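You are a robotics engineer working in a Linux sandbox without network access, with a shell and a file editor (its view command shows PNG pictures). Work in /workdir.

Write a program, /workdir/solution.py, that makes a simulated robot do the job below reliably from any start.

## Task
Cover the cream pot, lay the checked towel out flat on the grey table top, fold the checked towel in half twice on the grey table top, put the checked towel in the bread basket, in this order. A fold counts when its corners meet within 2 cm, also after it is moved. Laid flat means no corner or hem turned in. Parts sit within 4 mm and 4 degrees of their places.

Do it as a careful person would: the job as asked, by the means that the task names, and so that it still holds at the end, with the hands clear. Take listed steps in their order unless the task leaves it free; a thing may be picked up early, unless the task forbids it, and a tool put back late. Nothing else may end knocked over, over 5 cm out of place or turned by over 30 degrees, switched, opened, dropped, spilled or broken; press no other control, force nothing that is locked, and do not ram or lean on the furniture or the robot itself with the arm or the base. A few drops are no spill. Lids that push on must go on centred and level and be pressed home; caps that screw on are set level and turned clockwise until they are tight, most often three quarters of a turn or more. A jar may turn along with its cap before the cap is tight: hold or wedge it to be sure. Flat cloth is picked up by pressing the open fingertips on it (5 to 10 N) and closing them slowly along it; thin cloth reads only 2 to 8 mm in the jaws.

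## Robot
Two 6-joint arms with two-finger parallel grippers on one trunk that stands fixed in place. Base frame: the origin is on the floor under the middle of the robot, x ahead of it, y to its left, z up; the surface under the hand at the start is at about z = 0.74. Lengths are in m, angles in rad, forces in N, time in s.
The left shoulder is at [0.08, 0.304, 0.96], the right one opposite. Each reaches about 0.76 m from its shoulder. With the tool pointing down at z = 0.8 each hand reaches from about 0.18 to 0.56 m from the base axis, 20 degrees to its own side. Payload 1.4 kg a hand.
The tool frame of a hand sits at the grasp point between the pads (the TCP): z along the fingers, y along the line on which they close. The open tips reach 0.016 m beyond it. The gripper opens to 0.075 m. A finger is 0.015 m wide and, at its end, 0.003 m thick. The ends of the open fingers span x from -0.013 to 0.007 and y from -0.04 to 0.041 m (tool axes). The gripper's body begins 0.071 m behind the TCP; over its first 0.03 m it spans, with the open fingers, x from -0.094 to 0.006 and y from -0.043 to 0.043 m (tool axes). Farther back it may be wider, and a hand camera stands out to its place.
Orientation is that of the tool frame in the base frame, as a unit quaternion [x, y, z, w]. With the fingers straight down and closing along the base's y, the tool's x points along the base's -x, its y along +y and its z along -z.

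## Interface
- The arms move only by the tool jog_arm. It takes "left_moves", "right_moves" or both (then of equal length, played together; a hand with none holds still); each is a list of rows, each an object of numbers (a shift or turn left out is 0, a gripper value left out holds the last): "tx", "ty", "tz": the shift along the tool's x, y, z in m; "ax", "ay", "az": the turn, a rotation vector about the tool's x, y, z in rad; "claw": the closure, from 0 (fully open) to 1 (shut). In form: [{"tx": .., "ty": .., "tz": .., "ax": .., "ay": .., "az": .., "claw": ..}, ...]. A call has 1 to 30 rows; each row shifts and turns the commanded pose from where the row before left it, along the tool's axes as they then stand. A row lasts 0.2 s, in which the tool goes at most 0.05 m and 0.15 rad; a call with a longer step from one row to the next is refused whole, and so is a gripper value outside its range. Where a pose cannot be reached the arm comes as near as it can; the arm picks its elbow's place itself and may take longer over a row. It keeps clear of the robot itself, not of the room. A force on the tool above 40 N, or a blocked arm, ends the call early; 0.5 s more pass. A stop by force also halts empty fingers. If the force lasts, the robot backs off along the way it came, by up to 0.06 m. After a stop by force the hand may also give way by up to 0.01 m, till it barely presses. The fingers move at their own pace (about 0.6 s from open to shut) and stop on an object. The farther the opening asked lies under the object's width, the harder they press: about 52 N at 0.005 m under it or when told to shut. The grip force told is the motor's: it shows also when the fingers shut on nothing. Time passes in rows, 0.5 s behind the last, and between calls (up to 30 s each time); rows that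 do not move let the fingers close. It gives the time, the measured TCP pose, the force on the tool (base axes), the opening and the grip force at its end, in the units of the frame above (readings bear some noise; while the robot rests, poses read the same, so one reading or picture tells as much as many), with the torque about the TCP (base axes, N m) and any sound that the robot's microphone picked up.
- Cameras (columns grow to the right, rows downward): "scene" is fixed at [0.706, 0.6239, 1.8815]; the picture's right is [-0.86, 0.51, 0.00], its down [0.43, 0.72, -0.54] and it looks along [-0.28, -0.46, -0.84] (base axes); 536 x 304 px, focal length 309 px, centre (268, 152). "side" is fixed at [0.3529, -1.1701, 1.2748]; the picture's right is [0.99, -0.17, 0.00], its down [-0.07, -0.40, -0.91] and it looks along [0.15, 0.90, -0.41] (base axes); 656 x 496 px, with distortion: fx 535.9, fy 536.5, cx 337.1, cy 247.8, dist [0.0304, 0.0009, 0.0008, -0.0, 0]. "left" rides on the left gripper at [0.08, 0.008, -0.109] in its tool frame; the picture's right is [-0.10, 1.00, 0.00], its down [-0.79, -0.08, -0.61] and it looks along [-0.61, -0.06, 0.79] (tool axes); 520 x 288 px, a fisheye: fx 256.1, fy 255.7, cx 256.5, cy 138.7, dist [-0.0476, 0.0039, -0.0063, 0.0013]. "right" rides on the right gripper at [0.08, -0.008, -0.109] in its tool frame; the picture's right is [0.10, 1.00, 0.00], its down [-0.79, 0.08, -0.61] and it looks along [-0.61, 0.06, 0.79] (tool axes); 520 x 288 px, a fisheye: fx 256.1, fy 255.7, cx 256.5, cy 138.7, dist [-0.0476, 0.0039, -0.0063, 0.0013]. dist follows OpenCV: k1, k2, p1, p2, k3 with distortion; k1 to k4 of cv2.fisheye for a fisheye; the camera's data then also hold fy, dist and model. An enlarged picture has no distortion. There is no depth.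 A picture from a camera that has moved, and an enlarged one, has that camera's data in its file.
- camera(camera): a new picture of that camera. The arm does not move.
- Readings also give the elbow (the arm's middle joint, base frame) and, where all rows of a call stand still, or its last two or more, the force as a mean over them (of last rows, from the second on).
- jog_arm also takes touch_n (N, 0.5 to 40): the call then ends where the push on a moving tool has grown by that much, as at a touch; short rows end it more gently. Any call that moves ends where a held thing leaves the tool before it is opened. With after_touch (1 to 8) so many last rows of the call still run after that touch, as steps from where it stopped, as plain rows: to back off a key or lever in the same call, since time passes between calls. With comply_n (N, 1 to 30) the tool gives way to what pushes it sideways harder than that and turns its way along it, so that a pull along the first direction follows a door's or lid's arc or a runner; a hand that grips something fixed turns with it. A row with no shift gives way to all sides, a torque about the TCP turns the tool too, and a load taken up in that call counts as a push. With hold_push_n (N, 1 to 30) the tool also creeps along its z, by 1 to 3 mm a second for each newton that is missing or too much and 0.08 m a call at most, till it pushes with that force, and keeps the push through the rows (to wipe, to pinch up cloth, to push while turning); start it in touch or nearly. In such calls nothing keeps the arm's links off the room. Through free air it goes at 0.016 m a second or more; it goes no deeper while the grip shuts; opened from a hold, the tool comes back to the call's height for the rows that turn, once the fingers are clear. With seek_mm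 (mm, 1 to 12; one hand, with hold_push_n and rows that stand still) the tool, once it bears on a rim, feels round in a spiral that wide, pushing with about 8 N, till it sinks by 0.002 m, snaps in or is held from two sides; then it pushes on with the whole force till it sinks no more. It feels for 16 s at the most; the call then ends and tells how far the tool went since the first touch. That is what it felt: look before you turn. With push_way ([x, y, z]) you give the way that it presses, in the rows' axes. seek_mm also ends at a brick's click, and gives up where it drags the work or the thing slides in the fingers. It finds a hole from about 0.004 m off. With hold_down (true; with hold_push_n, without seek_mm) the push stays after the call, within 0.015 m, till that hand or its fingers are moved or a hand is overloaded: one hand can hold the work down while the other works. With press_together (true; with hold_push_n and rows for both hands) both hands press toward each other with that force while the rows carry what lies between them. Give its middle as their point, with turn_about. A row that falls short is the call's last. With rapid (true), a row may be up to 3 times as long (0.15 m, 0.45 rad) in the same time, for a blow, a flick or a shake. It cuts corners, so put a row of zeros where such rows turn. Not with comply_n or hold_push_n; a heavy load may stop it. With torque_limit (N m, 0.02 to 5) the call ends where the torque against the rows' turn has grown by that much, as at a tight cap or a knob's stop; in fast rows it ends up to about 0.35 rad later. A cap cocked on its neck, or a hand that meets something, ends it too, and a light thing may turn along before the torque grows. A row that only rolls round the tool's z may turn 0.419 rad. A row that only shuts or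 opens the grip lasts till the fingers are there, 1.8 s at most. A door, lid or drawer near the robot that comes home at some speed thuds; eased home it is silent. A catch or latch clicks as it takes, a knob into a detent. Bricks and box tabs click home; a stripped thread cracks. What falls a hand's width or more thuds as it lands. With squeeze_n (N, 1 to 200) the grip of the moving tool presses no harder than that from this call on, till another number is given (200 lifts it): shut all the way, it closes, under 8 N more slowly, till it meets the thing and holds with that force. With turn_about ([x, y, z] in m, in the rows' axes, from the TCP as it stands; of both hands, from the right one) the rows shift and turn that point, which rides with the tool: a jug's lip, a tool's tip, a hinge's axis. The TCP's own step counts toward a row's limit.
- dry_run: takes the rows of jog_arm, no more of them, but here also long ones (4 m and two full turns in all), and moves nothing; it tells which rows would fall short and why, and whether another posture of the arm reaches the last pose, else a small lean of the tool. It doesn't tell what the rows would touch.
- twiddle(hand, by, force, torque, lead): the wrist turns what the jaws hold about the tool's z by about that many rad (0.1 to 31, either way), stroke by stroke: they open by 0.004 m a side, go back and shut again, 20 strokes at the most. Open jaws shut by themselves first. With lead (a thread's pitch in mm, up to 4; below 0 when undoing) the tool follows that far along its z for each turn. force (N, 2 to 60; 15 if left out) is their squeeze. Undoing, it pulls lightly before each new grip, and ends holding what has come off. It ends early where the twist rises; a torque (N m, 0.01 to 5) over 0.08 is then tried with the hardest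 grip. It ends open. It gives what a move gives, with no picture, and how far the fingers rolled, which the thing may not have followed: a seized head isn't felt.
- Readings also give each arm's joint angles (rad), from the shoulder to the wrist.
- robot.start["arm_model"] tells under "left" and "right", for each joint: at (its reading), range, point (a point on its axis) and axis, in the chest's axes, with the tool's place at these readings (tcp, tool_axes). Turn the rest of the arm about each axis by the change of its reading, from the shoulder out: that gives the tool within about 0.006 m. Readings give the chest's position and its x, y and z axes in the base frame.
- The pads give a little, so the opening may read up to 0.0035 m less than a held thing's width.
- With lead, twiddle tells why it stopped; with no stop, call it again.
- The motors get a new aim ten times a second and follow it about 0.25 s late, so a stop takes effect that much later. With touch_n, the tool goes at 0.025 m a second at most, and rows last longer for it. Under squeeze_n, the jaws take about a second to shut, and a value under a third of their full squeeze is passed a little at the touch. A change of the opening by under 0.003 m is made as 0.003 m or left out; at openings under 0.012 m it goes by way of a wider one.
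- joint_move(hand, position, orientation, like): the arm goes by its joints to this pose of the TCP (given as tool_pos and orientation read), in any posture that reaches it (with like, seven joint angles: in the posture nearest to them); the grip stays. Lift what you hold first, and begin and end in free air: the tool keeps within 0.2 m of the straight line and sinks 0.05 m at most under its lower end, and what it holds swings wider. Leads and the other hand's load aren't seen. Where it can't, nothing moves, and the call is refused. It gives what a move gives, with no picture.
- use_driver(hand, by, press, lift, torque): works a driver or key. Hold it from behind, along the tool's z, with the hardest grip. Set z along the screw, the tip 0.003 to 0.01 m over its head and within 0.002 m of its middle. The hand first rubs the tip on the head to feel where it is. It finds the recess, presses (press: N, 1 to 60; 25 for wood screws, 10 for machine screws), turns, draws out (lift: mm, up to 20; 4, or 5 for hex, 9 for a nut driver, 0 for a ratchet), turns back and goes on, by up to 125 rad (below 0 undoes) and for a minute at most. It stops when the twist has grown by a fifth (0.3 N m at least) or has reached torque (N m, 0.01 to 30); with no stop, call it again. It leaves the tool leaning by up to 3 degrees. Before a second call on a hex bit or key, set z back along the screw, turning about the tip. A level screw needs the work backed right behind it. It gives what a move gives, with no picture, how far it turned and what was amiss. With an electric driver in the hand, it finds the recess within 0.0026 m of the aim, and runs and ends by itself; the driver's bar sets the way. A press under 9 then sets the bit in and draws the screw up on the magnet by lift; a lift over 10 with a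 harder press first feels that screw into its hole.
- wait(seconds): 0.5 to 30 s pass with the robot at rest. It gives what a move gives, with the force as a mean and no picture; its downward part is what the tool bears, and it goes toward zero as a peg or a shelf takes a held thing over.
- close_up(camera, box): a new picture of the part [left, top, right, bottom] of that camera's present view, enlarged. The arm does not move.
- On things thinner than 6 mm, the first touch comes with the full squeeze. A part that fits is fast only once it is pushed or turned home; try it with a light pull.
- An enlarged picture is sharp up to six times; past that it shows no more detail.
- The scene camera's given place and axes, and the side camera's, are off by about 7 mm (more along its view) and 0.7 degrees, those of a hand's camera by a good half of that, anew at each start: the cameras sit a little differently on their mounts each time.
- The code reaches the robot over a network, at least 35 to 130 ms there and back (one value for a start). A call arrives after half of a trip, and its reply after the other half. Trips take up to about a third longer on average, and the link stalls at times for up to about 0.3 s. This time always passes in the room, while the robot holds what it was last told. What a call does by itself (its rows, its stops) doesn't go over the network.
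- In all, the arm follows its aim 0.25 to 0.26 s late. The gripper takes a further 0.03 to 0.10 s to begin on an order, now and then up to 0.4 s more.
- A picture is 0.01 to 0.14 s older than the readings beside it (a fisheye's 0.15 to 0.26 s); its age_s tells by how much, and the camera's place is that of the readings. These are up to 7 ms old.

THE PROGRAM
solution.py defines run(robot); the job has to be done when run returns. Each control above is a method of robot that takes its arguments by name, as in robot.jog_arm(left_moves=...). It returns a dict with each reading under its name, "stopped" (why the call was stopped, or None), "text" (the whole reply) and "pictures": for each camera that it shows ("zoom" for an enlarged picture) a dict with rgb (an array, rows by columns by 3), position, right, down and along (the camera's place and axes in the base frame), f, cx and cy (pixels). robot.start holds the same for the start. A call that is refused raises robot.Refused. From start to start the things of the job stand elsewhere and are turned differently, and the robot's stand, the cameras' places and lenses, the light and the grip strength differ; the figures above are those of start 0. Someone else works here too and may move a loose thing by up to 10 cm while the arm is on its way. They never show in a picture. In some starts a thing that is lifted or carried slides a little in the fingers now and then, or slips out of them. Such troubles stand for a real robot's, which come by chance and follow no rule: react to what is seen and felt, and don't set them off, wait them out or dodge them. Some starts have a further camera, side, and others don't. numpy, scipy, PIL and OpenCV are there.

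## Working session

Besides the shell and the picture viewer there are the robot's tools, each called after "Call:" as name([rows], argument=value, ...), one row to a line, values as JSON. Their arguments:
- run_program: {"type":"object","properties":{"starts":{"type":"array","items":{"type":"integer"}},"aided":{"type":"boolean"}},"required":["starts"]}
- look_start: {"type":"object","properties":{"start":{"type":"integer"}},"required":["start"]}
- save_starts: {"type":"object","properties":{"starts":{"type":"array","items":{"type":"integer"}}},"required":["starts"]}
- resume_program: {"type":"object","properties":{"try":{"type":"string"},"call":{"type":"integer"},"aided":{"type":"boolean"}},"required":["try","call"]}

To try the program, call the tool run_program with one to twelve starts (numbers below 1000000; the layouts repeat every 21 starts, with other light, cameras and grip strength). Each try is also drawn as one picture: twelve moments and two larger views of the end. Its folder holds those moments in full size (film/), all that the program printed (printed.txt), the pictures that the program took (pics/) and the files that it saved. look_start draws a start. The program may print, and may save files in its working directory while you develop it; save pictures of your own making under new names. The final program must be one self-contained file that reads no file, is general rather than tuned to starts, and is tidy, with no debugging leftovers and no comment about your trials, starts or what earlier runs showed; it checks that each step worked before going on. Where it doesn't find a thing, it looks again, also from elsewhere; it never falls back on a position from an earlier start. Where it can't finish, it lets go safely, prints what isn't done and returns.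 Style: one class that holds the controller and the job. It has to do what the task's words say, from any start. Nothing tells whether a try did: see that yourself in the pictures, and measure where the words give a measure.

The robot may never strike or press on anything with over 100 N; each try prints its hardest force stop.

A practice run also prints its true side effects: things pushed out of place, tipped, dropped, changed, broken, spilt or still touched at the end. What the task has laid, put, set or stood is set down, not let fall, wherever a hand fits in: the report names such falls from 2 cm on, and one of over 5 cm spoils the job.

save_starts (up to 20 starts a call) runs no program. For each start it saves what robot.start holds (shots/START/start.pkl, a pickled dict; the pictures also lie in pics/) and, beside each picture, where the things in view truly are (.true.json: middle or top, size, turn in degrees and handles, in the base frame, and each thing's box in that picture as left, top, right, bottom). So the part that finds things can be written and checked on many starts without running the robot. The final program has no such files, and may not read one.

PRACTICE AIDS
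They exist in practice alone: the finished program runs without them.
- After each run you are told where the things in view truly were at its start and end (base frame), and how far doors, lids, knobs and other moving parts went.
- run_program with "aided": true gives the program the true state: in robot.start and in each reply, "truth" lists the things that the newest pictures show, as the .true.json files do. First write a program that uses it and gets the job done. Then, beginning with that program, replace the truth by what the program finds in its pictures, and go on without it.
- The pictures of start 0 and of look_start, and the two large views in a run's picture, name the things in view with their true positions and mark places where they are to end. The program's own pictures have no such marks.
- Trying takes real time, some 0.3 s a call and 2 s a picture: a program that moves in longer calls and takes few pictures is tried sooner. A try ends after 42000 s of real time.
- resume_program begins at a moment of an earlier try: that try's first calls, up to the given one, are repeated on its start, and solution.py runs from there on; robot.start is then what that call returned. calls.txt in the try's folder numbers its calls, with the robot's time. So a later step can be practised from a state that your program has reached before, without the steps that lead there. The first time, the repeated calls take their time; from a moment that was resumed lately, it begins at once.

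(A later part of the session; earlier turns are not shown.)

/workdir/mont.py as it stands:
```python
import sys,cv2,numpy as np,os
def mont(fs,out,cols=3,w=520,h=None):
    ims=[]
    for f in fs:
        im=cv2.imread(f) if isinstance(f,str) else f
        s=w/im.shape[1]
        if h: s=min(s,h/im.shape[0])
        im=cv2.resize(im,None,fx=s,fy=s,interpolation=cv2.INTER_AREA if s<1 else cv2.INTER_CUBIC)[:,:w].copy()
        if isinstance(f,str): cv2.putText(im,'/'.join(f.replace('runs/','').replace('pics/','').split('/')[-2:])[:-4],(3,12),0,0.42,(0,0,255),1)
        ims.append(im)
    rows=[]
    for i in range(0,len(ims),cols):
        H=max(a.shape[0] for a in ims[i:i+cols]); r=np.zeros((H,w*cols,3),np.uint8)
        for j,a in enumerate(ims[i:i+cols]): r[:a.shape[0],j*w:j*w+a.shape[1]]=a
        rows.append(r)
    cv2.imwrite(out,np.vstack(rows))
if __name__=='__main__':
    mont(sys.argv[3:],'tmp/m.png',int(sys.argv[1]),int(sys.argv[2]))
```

Call:
run_program(starts=[0,1,2,4,5,6,7,9,12,14,15,16], aided=true)

```text
start 0: the program ran to its end; ended at 418 s after 244 calls; force stops 0; side effects: none; picture: runs/015_start0/film.png
truly, at the start (base frame, m): sour cream lid middle [0.564, 0.436, 0.765], turned 175.0 degrees; checked towel middle [0.34, 0.402, 0.764], its own corners [[0.261, 0.333, 0.741], [0.258, 0.469, 0.741], [0.307, 0.421, 0.779], [0.361, 0.315, 0.741]], 23% lying open; grey table top top [0.485, -0.025, 0.74], turned -90.0 degrees; basket top [0.345, -0.363, 0.745], turned -99.0 degrees; sour cream pot middle [0.535, 0.28, 0.775], turned -90.0 degrees; serving board middle [0.535, 0.33, 0.744], turned -90.0 degrees; bread basket middle [0.345, -0.363, 0.762], turned -99.0 degrees
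truly, at the end (base frame, m): sour cream lid middle [0.534, 0.278, 0.814], turned 159.0 degrees; checked towel middle [0.301, 0.334, 0.765], its own corners [[0.247, 0.174, 0.756], [0.31, 0.362, 0.755], [0.299, 0.351, 0.751], [0.312, 0.316, 0.749]], 18% lying open; grey table top top [0.485, -0.025, 0.74], turned -90.0 degrees; basket top [0.345, -0.363, 0.745], turned -99.0 degrees; sour cream pot middle [0.535, 0.28, 0.775], turned -90.0 degrees; serving board middle [0.535, 0.33, 0.744], turned -90.0 degrees

start 1: the program ran to its end; ended at 557 s after 346 calls; force stops 0; side effects: none; picture: runs/015_start1/film.png
truly, at the start (base frame, m): sour cream lid middle [0.595, 0.196, 0.767], turned -108.0 degrees; checked towel middle [0.429, 0.197, 0.764], its own corners [[0.343, 0.136, 0.75], [0.361, 0.273, 0.742], [0.41, 0.223, 0.783], [0.452, 0.095, 0.771]], 20% lying open; grey table top top [0.585, -0.225, 0.74], turned -90.0 degrees; basket top [0.451, -0.518, 0.745], turned -104.0 degrees; sour cream pot middle [0.634, 0.08, 0.775], turned -90.0 degrees; serving board middle [0.635, 0.13, 0.744], turned -90.0 degrees
truly, at the end (base frame, m): sour cream lid middle [0.537, 0.21, 0.759], turned -131.0 degrees; checked towel middle [0.333, 0.187, 0.752], its own corners [[0.291, 0.294, 0.741], [0.231, 0.118, 0.663], [0.324, 0.112, 0.741], [0.408, 0.218, 0.761]], 32% lying open; grey table top top [0.585, -0.225, 0.74], turned -90.0 degrees; basket top [0.451, -0.518, 0.745], turned -104.0 degrees; sour cream pot middle [0.638, 0.079, 0.775], turned -91.0 degrees; serving board middle [0.638, 0.129, 0.744], turned -91.0 degrees

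start 2: the program ran to its end; ended at 527 s after 301 calls; force stops 0; side effects: none; picture: runs/015_start2/film.png
truly, at the start (base frame, m): sour cream lid middle [0.734, 0.29, 0.764], turned -97.0 degrees; checked towel middle [0.494, 0.298, 0.765], its own corners [[0.417, 0.232, 0.741], [0.419, 0.377, 0.742], [0.475, 0.317, 0.791], [0.504, 0.199, 0.75]], 19% lying open; grey table top top [0.635, -0.175, 0.74], turned -90.0 degrees; basket top [0.483, -0.496, 0.745], turned -96.0 degrees; sour cream pot middle [0.685, 0.13, 0.775], turned -90.0 degrees; serving board middle [0.685, 0.18, 0.744], turned -90.0 degrees
truly, at the end (base frame, m): sour cream lid middle [0.685, 0.132, 0.814], turned -108.0 degrees; checked towel middle [0.459, -0.467, 0.764], its own corners [[0.577, -0.568, 0.755], [0.51, -0.506, 0.746], [0.605, -0.571, 0.747], [0.411, -0.415, 0.746]], 21% lying open; grey table top top [0.635, -0.175, 0.74], turned -90.0 degrees; basket top [0.483, -0.496, 0.745], turned -96.0 degrees; bread basket middle [0.483, -0.496, 0.762], turned -96.0 degrees

start 4: the program ran to its end; ended at 536 s after 308 calls; force stops 0; side effects: none; picture: runs/015_start4/film.png
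truly, at the start (base frame, m): sour cream lid middle [0.647, 0.035, 0.764], turned -70.0 degrees; checked towel middle [0.376, 0.101, 0.765], its own corners [[0.293, 0.037, 0.741], [0.307, 0.173, 0.741], [0.348, 0.123, 0.782], [0.389, -0.002, 0.744]], 19% lying open; grey table top top [0.535, -0.375, 0.74], turned -90.0 degrees; basket top [0.401, -0.687, 0.745], turned -73.0 degrees; sour cream pot middle [0.585, -0.07, 0.775], turned -90.0 degrees; serving board middle [0.585, -0.02, 0.744], turned -90.0 degrees
truly, at the end (base frame, m): sour cream lid middle [0.584, -0.071, 0.814], turned -79.0 degrees; checked towel middle [0.379, -0.679, 0.766], its own corners [[0.496, -0.737, 0.746], [0.479, -0.679, 0.762], [0.457, -0.742, 0.746], [0.475, -0.742, 0.756]], 17% lying open; grey table top top [0.535, -0.375, 0.74], turned -90.0 degrees; basket top [0.401, -0.687, 0.745], turned -73.0 degrees; bread basket middle [0.401, -0.687, 0.762], turned -73.0 degrees

start 5: the program ran to its end; ended at 636 s after 372 calls; force stops 0; side effects: none; picture: runs/015_start5/film.png
truly, at the start (base frame, m): sour cream lid middle [0.607, 0.198, 0.767], turned 103.0 degrees; checked towel middle [0.442, 0.264, 0.763], its own corners [[0.34, 0.231, 0.748], [0.397, 0.352, 0.741], [0.428, 0.301, 0.78], [0.428, 0.161, 0.767]], 23% lying open; grey table top top [0.585, -0.225, 0.74], turned -90.0 degrees; basket top [0.441, -0.519, 0.745], turned -89.0 degrees
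truly, at the end (base frame, m): sour cream lid middle [0.637, 0.078, 0.814], turned 91.0 degrees; checked towel middle [0.428, -0.488, 0.762], its own corners [[0.48, -0.559, 0.75], [0.498, -0.554, 0.755], [0.499, -0.595, 0.75], [0.516, -0.542, 0.754]], 20% lying open; grey table top top [0.585, -0.225, 0.74], turned -90.0 degrees; basket top [0.441, -0.519, 0.745], turned -89.0 degrees; bread basket middle [0.441, -0.519, 0.762], turned -89.0 degrees

start 6: the program ran to its end; ended at 166 s after 111 calls; force stops 0; side effects: br towel on the floor; picture: runs/015_start6/film.png
truly, at the start (base frame, m): sour cream lid middle [0.656, 0.304, 0.767], turned -143.0 degrees; checked towel middle [0.411, 0.262, 0.763], its own corners [[0.313, 0.238, 0.741], [0.366, 0.377, 0.742], [0.41, 0.296, 0.783], [0.383, 0.166, 0.757]], 21% lying open; grey table top top [0.585, -0.125, 0.74], turned -90.0 degrees; basket top [0.441, -0.395, 0.745], turned -68.0 degrees; sour cream pot middle [0.635, 0.18, 0.775], turned -90.0 degrees; serving board middle [0.635, 0.23, 0.744], turned -90.0 degrees; bread basket middle [0.441, -0.395, 0.762], turned -68.0 degrees
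truly, at the end (base frame, m): sour cream lid middle [0.637, 0.179, 0.814], turned -156.0 degrees; checked towel middle [0.2, -0.076, 0.052], its own corners [[0.119, -0.09, 0.06], [0.215, -0.147, 0.001], [0.191, 0.113, 0.047], [0.078, -0.134, 0.102]], 20% lying open; grey table top top [0.585, -0.125, 0.74], turned -90.0 degrees; basket top [0.441, -0.395, 0.745], turned -68.0 degrees; sour cream pot middle [0.635, 0.18, 0.775], turned -90.0 degrees; serving board middle [0.635, 0.23, 0.744], turned -90.0 degrees; bread basket middle [0.441, -0.395, 0.762], turned -68.0 degrees
truly, parts that move: pink bun box left inner wall turns from 90 (shut) to 0 (open) degrees: 0 at the start, 0 to 0 on the way, 0 at the end
RuntimeError("the towel is not in view")
RuntimeError: the towel is not in view

start 7: the program ran to its end; ended at 305 s after 190 calls; force stops 0; side effects: none; picture: runs/015_start7/film.png
truly, at the start (base frame, m): sour cream lid middle [0.681, 0.192, 0.767], turned -133.0 degrees; checked towel middle [0.442, 0.176, 0.763], its own corners [[0.347, 0.139, 0.741], [0.395, 0.268, 0.741], [0.433, 0.195, 0.793], [0.418, 0.067, 0.768]], 21% lying open; grey table top top [0.585, -0.225, 0.74], turned -90.0 degrees; basket top [0.45, -0.525, 0.745], turned -87.0 degrees; sour cream pot middle [0.635, 0.08, 0.775], turned -90.0 degrees
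truly, at the end (base frame, m): sour cream lid middle [0.636, 0.081, 0.814], turned -144.0 degrees; checked towel middle [0.453, -0.501, 0.756], its own corners [[0.564, -0.558, 0.746], [0.56, -0.545, 0.746], [0.58, -0.565, 0.762], [0.52, -0.544, 0.746]], 24% lying open; grey table top top [0.585, -0.225, 0.74], turned -90.0 degrees; basket top [0.45, -0.525, 0.745], turned -87.0 degrees; bread basket middle [0.45, -0.525, 0.762], turned -87.0 degrees

start 9: the program ran to its end; ended at 546 s after 302 calls; force stops 1, the hardest at 40 N; side effects: none; picture: runs/015_start9/film.png
truly, at the start (base frame, m): sour cream lid middle [0.695, 0.303, 0.764], turned 160.0 degrees; checked towel middle [0.399, 0.267, 0.763], its own corners [[0.3, 0.239, 0.741], [0.358, 0.357, 0.741], [0.392, 0.288, 0.792], [0.379, 0.155, 0.764]], 21% lying open; grey table top top [0.585, -0.125, 0.74], turned -90.0 degrees; basket top [0.41, -0.423, 0.745], turned -93.0 degrees; sour cream pot middle [0.635, 0.18, 0.775], turned -90.0 degrees; serving board middle [0.635, 0.23, 0.744], turned -90.0 degrees
truly, at the end (base frame, m): sour cream lid middle [0.637, 0.18, 0.814], turned 147.0 degrees; checked towel middle [0.39, 0.243, 0.76], its own corners [[0.372, 0.16, 0.741], [0.358, 0.291, 0.762], [0.378, 0.319, 0.768], [0.383, 0.052, 0.741]], 29% lying open; grey table top top [0.585, -0.125, 0.74], turned -90.0 degrees; basket top [0.41, -0.423, 0.745], turned -93.0 degrees; sour cream pot middle [0.635, 0.18, 0.775], turned -90.0 degrees; serving board middle [0.635, 0.23, 0.744], turned -90.0 degrees

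start 12: the program ran to its end; ended at 639 s after 358 calls; force stops 0; side effects: none; picture: runs/015_start12/film.png
truly, at the start (base frame, m): sour cream lid middle [0.605, 0.341, 0.767], turned -136.0 degrees; checked towel middle [0.402, 0.345, 0.763], its own corners [[0.329, 0.272, 0.741], [0.31, 0.407, 0.745], [0.363, 0.37, 0.787], [0.438, 0.247, 0.776]], 21% lying open; grey table top top [0.535, -0.075, 0.74], turned -90.0 degrees; basket top [0.373, -0.435, 0.745], turned -82.0 degrees; sour cream pot middle [0.585, 0.23, 0.775], turned -90.0 degrees; serving board middle [0.585, 0.28, 0.744], turned -90.0 degrees
truly, at the end (base frame, m): sour cream lid middle [0.587, 0.23, 0.814], turned -149.0 degrees; checked towel middle [0.427, 0.233, 0.75], its own corners [[0.437, 0.253, 0.741], [0.261, 0.423, 0.75], [0.522, 0.409, 0.741], [0.504, -0.036, 0.748]], 42% lying open; grey table top top [0.535, -0.075, 0.74], turned -90.0 degrees; basket top [0.373, -0.435, 0.745], turned -82.0 degrees; sour cream pot middle [0.585, 0.23, 0.775], turned -90.0 degrees; serving board middle [0.585, 0.28, 0.744], turned -90.0 degrees

start 14: the program ran to its end; ended at 431 s after 245 calls; force stops 0; side effects: none; picture: runs/015_start14/film.png
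truly, at the start (base frame, m): sour cream lid middle [0.693, 0.396, 0.765], turned -153.0 degrees; checked towel middle [0.405, 0.43, 0.762], its own corners [[0.308, 0.393, 0.741], [0.342, 0.51, 0.741], [0.373, 0.464, 0.777], [0.413, 0.333, 0.741]], 27% lying open; grey table top top [0.585, -0.025, 0.74], turned -90.0 degrees; basket top [0.41, -0.324, 0.745], turned -92.0 degrees; bread basket middle [0.41, -0.324, 0.762], turned -92.0 degrees; sour cream pot middle [0.635, 0.28, 0.775], turned -90.0 degrees
truly, at the end (base frame, m): sour cream lid middle [0.634, 0.279, 0.814], turned -165.0 degrees; checked towel middle [0.358, 0.139, 0.757], its own corners [[0.252, -0.072, 0.747], [0.416, 0.14, 0.741], [0.397, 0.19, 0.746], [0.32, 0.1, 0.741]], 20% lying open; grey table top top [0.585, -0.025, 0.74], turned -90.0 degrees; basket top [0.41, -0.324, 0.745], turned -92.0 degrees; sour cream pot middle [0.635, 0.28, 0.775], turned -90.0 degrees; serving board middle [0.635, 0.33, 0.744], turned -90.0 degrees

start 15: the program ran to its end; ended at 649 s after 422 calls; force stops 1, the hardest at 40 N; side effects: none; picture: runs/015_start15/film.png
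truly, at the start (base frame, m): sour cream lid middle [0.497, 0.336, 0.765], turned 163.0 degrees; checked towel middle [0.305, 0.372, 0.763], its own corners [[0.214, 0.316, 0.741], [0.216, 0.463, 0.753], [0.29, 0.398, 0.779], [0.321, 0.267, 0.778]], 21% lying open; grey table top top [0.485, -0.125, 0.74], turned -90.0 degrees; basket top [0.304, -0.402, 0.745], turned -90.0 degrees; sour cream pot middle [0.535, 0.18, 0.775], turned -90.0 degrees; serving board middle [0.535, 0.23, 0.744], turned -90.0 degrees
truly, at the end (base frame, m): sour cream lid middle [0.318, 0.329, 0.759], turned 173.0 degrees; checked towel middle [0.261, 0.173, 0.758], its own corners [[0.278, -0.047, 0.743], [0.303, 0.251, 0.741], [0.313, 0.16, 0.741], [0.206, 0.116, 0.741]], 25% lying open; grey table top top [0.485, -0.125, 0.74], turned -90.0 degrees; basket top [0.304, -0.402, 0.745], turned -90.0 degrees; sour cream pot middle [0.528, 0.161, 0.775], turned -94.0 degrees; serving board middle [0.53, 0.198, 0.744], turned -97.0 degrees; bread basket middle [0.304, -0.402, 0.762], turned -90.0 degrees
truly, parts that move: door lever turns from 0 (shut) to 40 (open) degrees: -0 at the start, -0 to -0 on the way, -0 at the end

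start 16: the program ran to its end; ended at 211 s after 141 calls; force stops 0; side effects: none; picture: runs/015_start16/film.png
truly, at the start (base frame, m): sour cream lid middle [0.645, 0.432, 0.765], turned -166.0 degrees; checked towel middle [0.445, 0.362, 0.764], its own corners [[0.348, 0.319, 0.741], [0.383, 0.454, 0.741], [0.459, 0.396, 0.792], [0.467, 0.262, 0.772]], 21% lying open; grey table top top [0.585, -0.025, 0.74], turned -90.0 degrees; basket top [0.44, -0.322, 0.745], turned -110.0 degrees; sour cream pot middle [0.635, 0.28, 0.775], turned -90.0 degrees; serving board middle [0.635, 0.33, 0.744], turned -90.0 degrees
truly, at the end (base frame, m): sour cream lid middle [0.637, 0.279, 0.814], turned -177.0 degrees; checked towel middle [0.311, 0.062, 0.746], its own corners [[0.296, -0.185, 0.744], [0.41, 0.021, 0.741], [0.394, 0.306, 0.741], [0.299, 0.126, 0.742]], 53% lying open; grey table top top [0.585, -0.025, 0.74], turned -90.0 degrees; basket top [0.44, -0.322, 0.745], turned -110.0 degrees; bread basket middle [0.44, -0.322, 0.762], turned -110.0 degrees; sour cream pot middle [0.635, 0.28, 0.775], turned -90.0 degrees; serving board middle [0.635, 0.33, 0.744], turned -90.0 degrees
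'stopped'] or 'out of reach'})")
RuntimeError: a move fell short (out of reach)
```

```bash
cd /workdir; for s in 0 1 2 4 5 6 7 9 12 14 15 16; do echo "== $s $(grep layout runs/015_start$s/out.txt | cut -d']' -f2-)"; grep "COVERED\|TROUBLE\|ROUND\|FLAT\|GAP\|REFUSED\|RECOVER\|flat?\|Error" runs/015_start$s/out.txt | sed 's/np.float64//g; s/np.True_/T/g; s/np.False_/F/g; s/ [0-9]*r\]/]/' | cut -c1-135; done
```

```text
== 0  layout 0 7 0 (0.015,) (-1, -1)
[64 83s] COVERED
[67 87s] ROUND 0 0.24 []
[124 185s] TROUBLE the jaws do not catch the corner
[134 200s] ROUND 1 0.29 []
[167 269s] TROUBLE no corner of the towel shows
[177 285s] ROUND 2 0.25 []
[189 313s] TROUBLE the towel is not in view
[199 327s] ROUND 3 0.2 []
[211 358s] TROUBLE the towel is not in view
[221 372s] ROUND 4 0.17 []
[234 404s] TROUBLE the towel is not in view
== 1  layout 1 10 0 (0.045,) (-1, -1)
[37 52s] TROUBLE lid the lid is not where it was
[48 66s] TROUBLE lid the lid is not where it was
[59 81s] TROUBLE lid the lid is not where it was
[72 97s] TROUBLE lid the lid is not where it was
[83 111s] TROUBLE lid the lid is not where it was
[94 124s] TROUBLE lid the lid is not where it was
[107 140s] TROUBLE lid the lid is not where it was
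[120 156s] TROUBLE lid the lid is not where it was
[122 159s] NOT COVERED the lid does not sit on the pot
[127 166s] ROUND 0 0.04 []
[156 217s] TROUBLE the jaws do not catch the corner
[166 232s] ROUND 1 0.23 []
[179 261s] TROUBLE the jaws do not catch the corner
[189 276s] ROUND 2 0.04 []
[214 313s] TROUBLE the towel has slipped from the jaws
[219 320s] ROUND 3 0.23 []
[232 349s] TROUBLE the jaws do not catch the corner
[242 364s] ROUND 4 0.28 []
[255 393s] TROUBLE the jaws do not catch the corner
[265 408s] ROUND 5 0.19 []
[278 436s] TROUBLE the jaws do not catch the corner
[288 451s] ROUND 6 0.04 []
[298 468s] TROUBLE a move fell short (stopped in row 4 (left hand): the held thing left the tool; the commanded pose is now the measure
[303 475s] ROUND 7 0.19 []
[336 541s] TROUBLE no corner of the towel shows
== 2  layout 2 7 0.6 (0.08,) (-1, -1)
[65 89s] COVERED
[68 93s] ROUND 0 0.21 []
[122 200s] TROUBLE no corner of the towel shows
[132 216s] ROUND 1 0.24 []
[144 245s] TROUBLE the towel is not in view
[154 260s] ROUND 2 0.2 []
[214 382s] flat? 0.829 [0.332 0.476] [0.015 0.007 0.069 0.053] [-0.322  0.007  0.081 -0.247]
[214 382s] ROUND 3 0.83 [((0.86), F), ((0.66), T)]
[243 431s] flat? 0.861 [0.322 0.49 ] [0.037 0.04  0.033 0.021] [-0.379 -0.354 -0.032 -0.057]
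[262 456s] GAP 1 [[-1.0, 17.0, -1.0], [-101.0, 17.0, 3.0]]
[283 492s] GAP 2 [[58.0, 35.0, 0.0], [-66.0, 4.0, 5.0], [70.0, -23.0, -5.0], [54.0, 54.0, 0.0]]
[301 527s] GAP 3 [[166.0, -153.0, 9.0], [-95.0, 65.0, -1.0], [67.0, -62.0, 9.0], [194.0, -156.0, 1.0]]
== 4  layout 4 10 0.6 (0.015, 0.08) (1, 1)
[65 89s] COVERED
[68 93s] ROUND 0 0.22 []
[80 120s] TROUBLE the towel is not in view
[90 134s] ROUND 1 0.17 []
[102 162s] TROUBLE the towel is not in view
[112 177s] ROUND 2 0.19 []
[184 322s] flat? 0.931 [0.34  0.468] [0.077 0.008 0.011 0.006] [-0.336 -0.32   0.021  0.004]
[184 322s] ROUND 3 0.93 [((0.7), T), ((0.63), F)]
[214 377s] flat? 0.976 [0.348 0.473] [0.007 0.016 0.006 0.071] [-0.353 -0.005  0.009 -0.339]
[214 377s] ROUND 4 0.98 [((0.79), T), ((0.76), F)]
[243 428s] flat? 0.996 [0.347 0.476] [0.058 0.009 0.015 0.006] [-0.339 -0.333  0.014  0.008]
[263 456s] GAP 1 [[-11.0, 11.0, -1.0], [5.0, 25.0, 0.0]]
[291 500s] GAP 2 [[19.0, -15.0, -2.0], [16.0, -32.0, 0.0], [14.0, 27.0, 0.0], [-11.0, -10.0, -2.0]]
[308 536s] GAP 3 [[21.0, 5.0, -10.0], [22.0, 63.0, 16.0], [17.0, -58.0, -16.0], [-18.0, 0.0, -10.0]]
== 5  layout 5 7 0 (0.045,) (1, 1)
[66 85s] COVERED
[69 89s] ROUND 0 0.25 []
[185 303s] TROUBLE the jaws do not catch the corner
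[195 318s] ROUND 1 0.32 []
[315 548s] flat? 0.856 [0.327 0.478] [0.006 0.047 0.055 0.01 ] [-0.331 -0.282  0.043 -0.006]
[335 571s] GAP 1 [[-91.0, -34.0, 1.0], [-8.0, -35.0, -4.0]]
[355 602s] GAP 2 [[20.0, 69.0, 5.0], [-29.0, -38.0, -2.0], [13.0, -7.0, 4.0], [36.0, 114.0, 3.0]]
[372 636s] GAP 3 [[-36.0, -17.0, -4.0], [-1.0, 41.0, 5.0], [-18.0, -5.0, -5.0], [-17.0, -53.0, -4.0]]
== 6  layout 6 10 0 (0.08,) (1, 1)
[66 84s] COVERED
[69 88s] ROUND 0 0.25 []
[101 150s] TROUBLE no corner of the towel shows
    raise RuntimeError("no corner of the towel shows")
RuntimeError: no corner of the towel shows
    raise RuntimeError("the towel is not in view")
RuntimeError: the towel is not in view
== 7  layout 7 7 0.6 (0.015, 0.08) (1, 0)
[64 84s] COVERED
[67 88s] ROUND 0 0.22 []
[128 206s] flat? 1.034 [0.35  0.484] [0.012 0.003 0.014 0.015] [-0.342  0.008  0.018 -0.331]
[128 206s] FLAT
[147 229s] GAP 1 [[2.0, 2.0, -4.0], [-4.0, 1.0, -2.0]]
[174 275s] GAP 2 [[4.0, 31.0, 0.0], [-14.0, 8.0, -1.0], [27.0, -13.0, 0.0], [-9.0, 36.0, 1.0]]
[190 305s] GAP 3 [[44.0, -14.0, 0.0], [-20.0, 20.0, -16.0], [4.0, -13.0, 0.0], [60.0, -21.0, 16.0]]
== 9  layout 9 10 0.6 (0.015,) (1, 0)
[69 89s] COVERED
[72 93s] ROUND 0 0.22 []
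[98 151s] TROUBLE a move fell short (out of reach)
[102 155s] RECOVER a move fell short (stopped in row 1 (left hand): the force on the tool passed its limit at 40 N (the readings are fr
[108 166s] ROUND 1 0.26 []
[136 223s] TROUBLE a move fell short (out of reach)
[150 243s] ROUND 2 0.29 []
[185 314s] TROUBLE no corner of the towel shows
[195 329s] ROUND 3 0.25 []
[228 403s] TROUBLE no corner of the towel shows
[238 419s] ROUND 4 0.29 []
[292 530s] TROUBLE no corner of the towel shows
== 12  layout 12 7 0 (0.08,) (1, 0)
[62 83s] COVERED
[65 86s] ROUND 0 0.23 []
[130 192s] TROUBLE the jaws do not catch the corner
[140 207s] ROUND 1 0.31 []
[172 275s] TROUBLE no corner of the towel shows
[182 290s] ROUND 2 0.25 []
[237 388s] TROUBLE the jaws do not catch the corner
[247 406s] ROUND 3 0.28 []
[358 639s] flat? 0.437 [0.273 0.46 ] [0.217 0.011 0.014 0.004] [-0.277 -0.004  0.004 -0.27 ]
== 14  layout 14 10 0 (0.015, 0.08) (0, -1)
[68 89s] COVERED
[71 93s] ROUND 0 0.29 []
[104 162s] TROUBLE no corner of the towel shows
[114 179s] ROUND 1 0.23 []
[147 243s] TROUBLE no corner of the towel shows
[157 259s] ROUND 2 0.19 []
[190 326s] TROUBLE no corner of the towel shows
[200 341s] ROUND 3 0.19 []
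[235 411s] TROUBLE no corner of the towel shows
== 15  layout 15 7 0.6 (0.015,) (0, -1)
[47 64s] TROUBLE lid the pot is not where it was
[71 95s] TROUBLE lid the pot is not where it was
[97 127s] TROUBLE lid the pot is not where it was
[120 156s] TROUBLE lid the pot is not where it was
[144 186s] TROUBLE lid the pot is not where it was
[170 218s] TROUBLE lid the pot is not where it was
[196 250s] TROUBLE lid the pot is not where it was
[220 280s] TROUBLE lid the pot is not where it was
[223 286s] NOT COVERED the lid does not sit on the pot
[228 293s] ROUND 0 0.24 []
[254 341s] TROUBLE a move fell short (stopped in row 3 (right hand): the arm was blocked (hand on the other arm); the commanded pose is
[264 356s] ROUND 1 0.25 []
[297 422s] TROUBLE no corner of the towel shows
[307 438s] ROUND 2 0.03 []
[326 474s] TROUBLE a move fell short (stopped in row 3 (right hand): the force on the tool passed its limit at 40 N (the readings are f
[336 488s] ROUND 3 0.29 []
[369 551s] TROUBLE no corner of the towel shows
[379 567s] ROUND 4 0.33 []
[412 634s] TROUBLE no corner of the towel shows
== 16  layout 16 10 0.6 (0.045,) (0, -1)
[66 86s] COVERED
[69 90s] ROUND 0 0.23 []
[137 208s] TROUBLE a move fell short (out of reach)
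[139 209s] RECOVER a move fell short (out of reach)
    raise RuntimeError(f"a move fell short ({self.state['stopped'] or 'out of reach'})")
RuntimeError: a move fell short (out of reach)
    raise RuntimeError(f"a move fell short ({self.state['stopped'] or 'out of reach'})")
RuntimeError: a move fell short (out of reach)
    except RuntimeError as e: R.say('RECOVER',e); J.grip(HANDS,0.07); [J.park(h) for h in HANDS]
    raise RuntimeError(f"a move fell short ({self.state['stopped'] or 'out of reach'})")
RuntimeError: a move fell short (out of reach)
```

```bash
cd /workdir && wc -l src/*.py tmp/base.py tmp/e5.py dev.py && ls
```

```text
  198 src/00_head.py
  174 src/10_motion.py
  136 src/20_camera.py
  133 src/25_things.py
   88 src/30_sight.py
  136 src/35_lid.py
  238 src/40_towel.py
   91 src/50_fold.py
   42 src/devtail.py
   22 tmp/base.py
   30 tmp/e5.py
   74 dev.py
 1362 total
__pycache__
build.sh
dev.py
mont.py
pics
runs
shots
solution.py
src
src_010
src_013
src_old
start0
tmp
```

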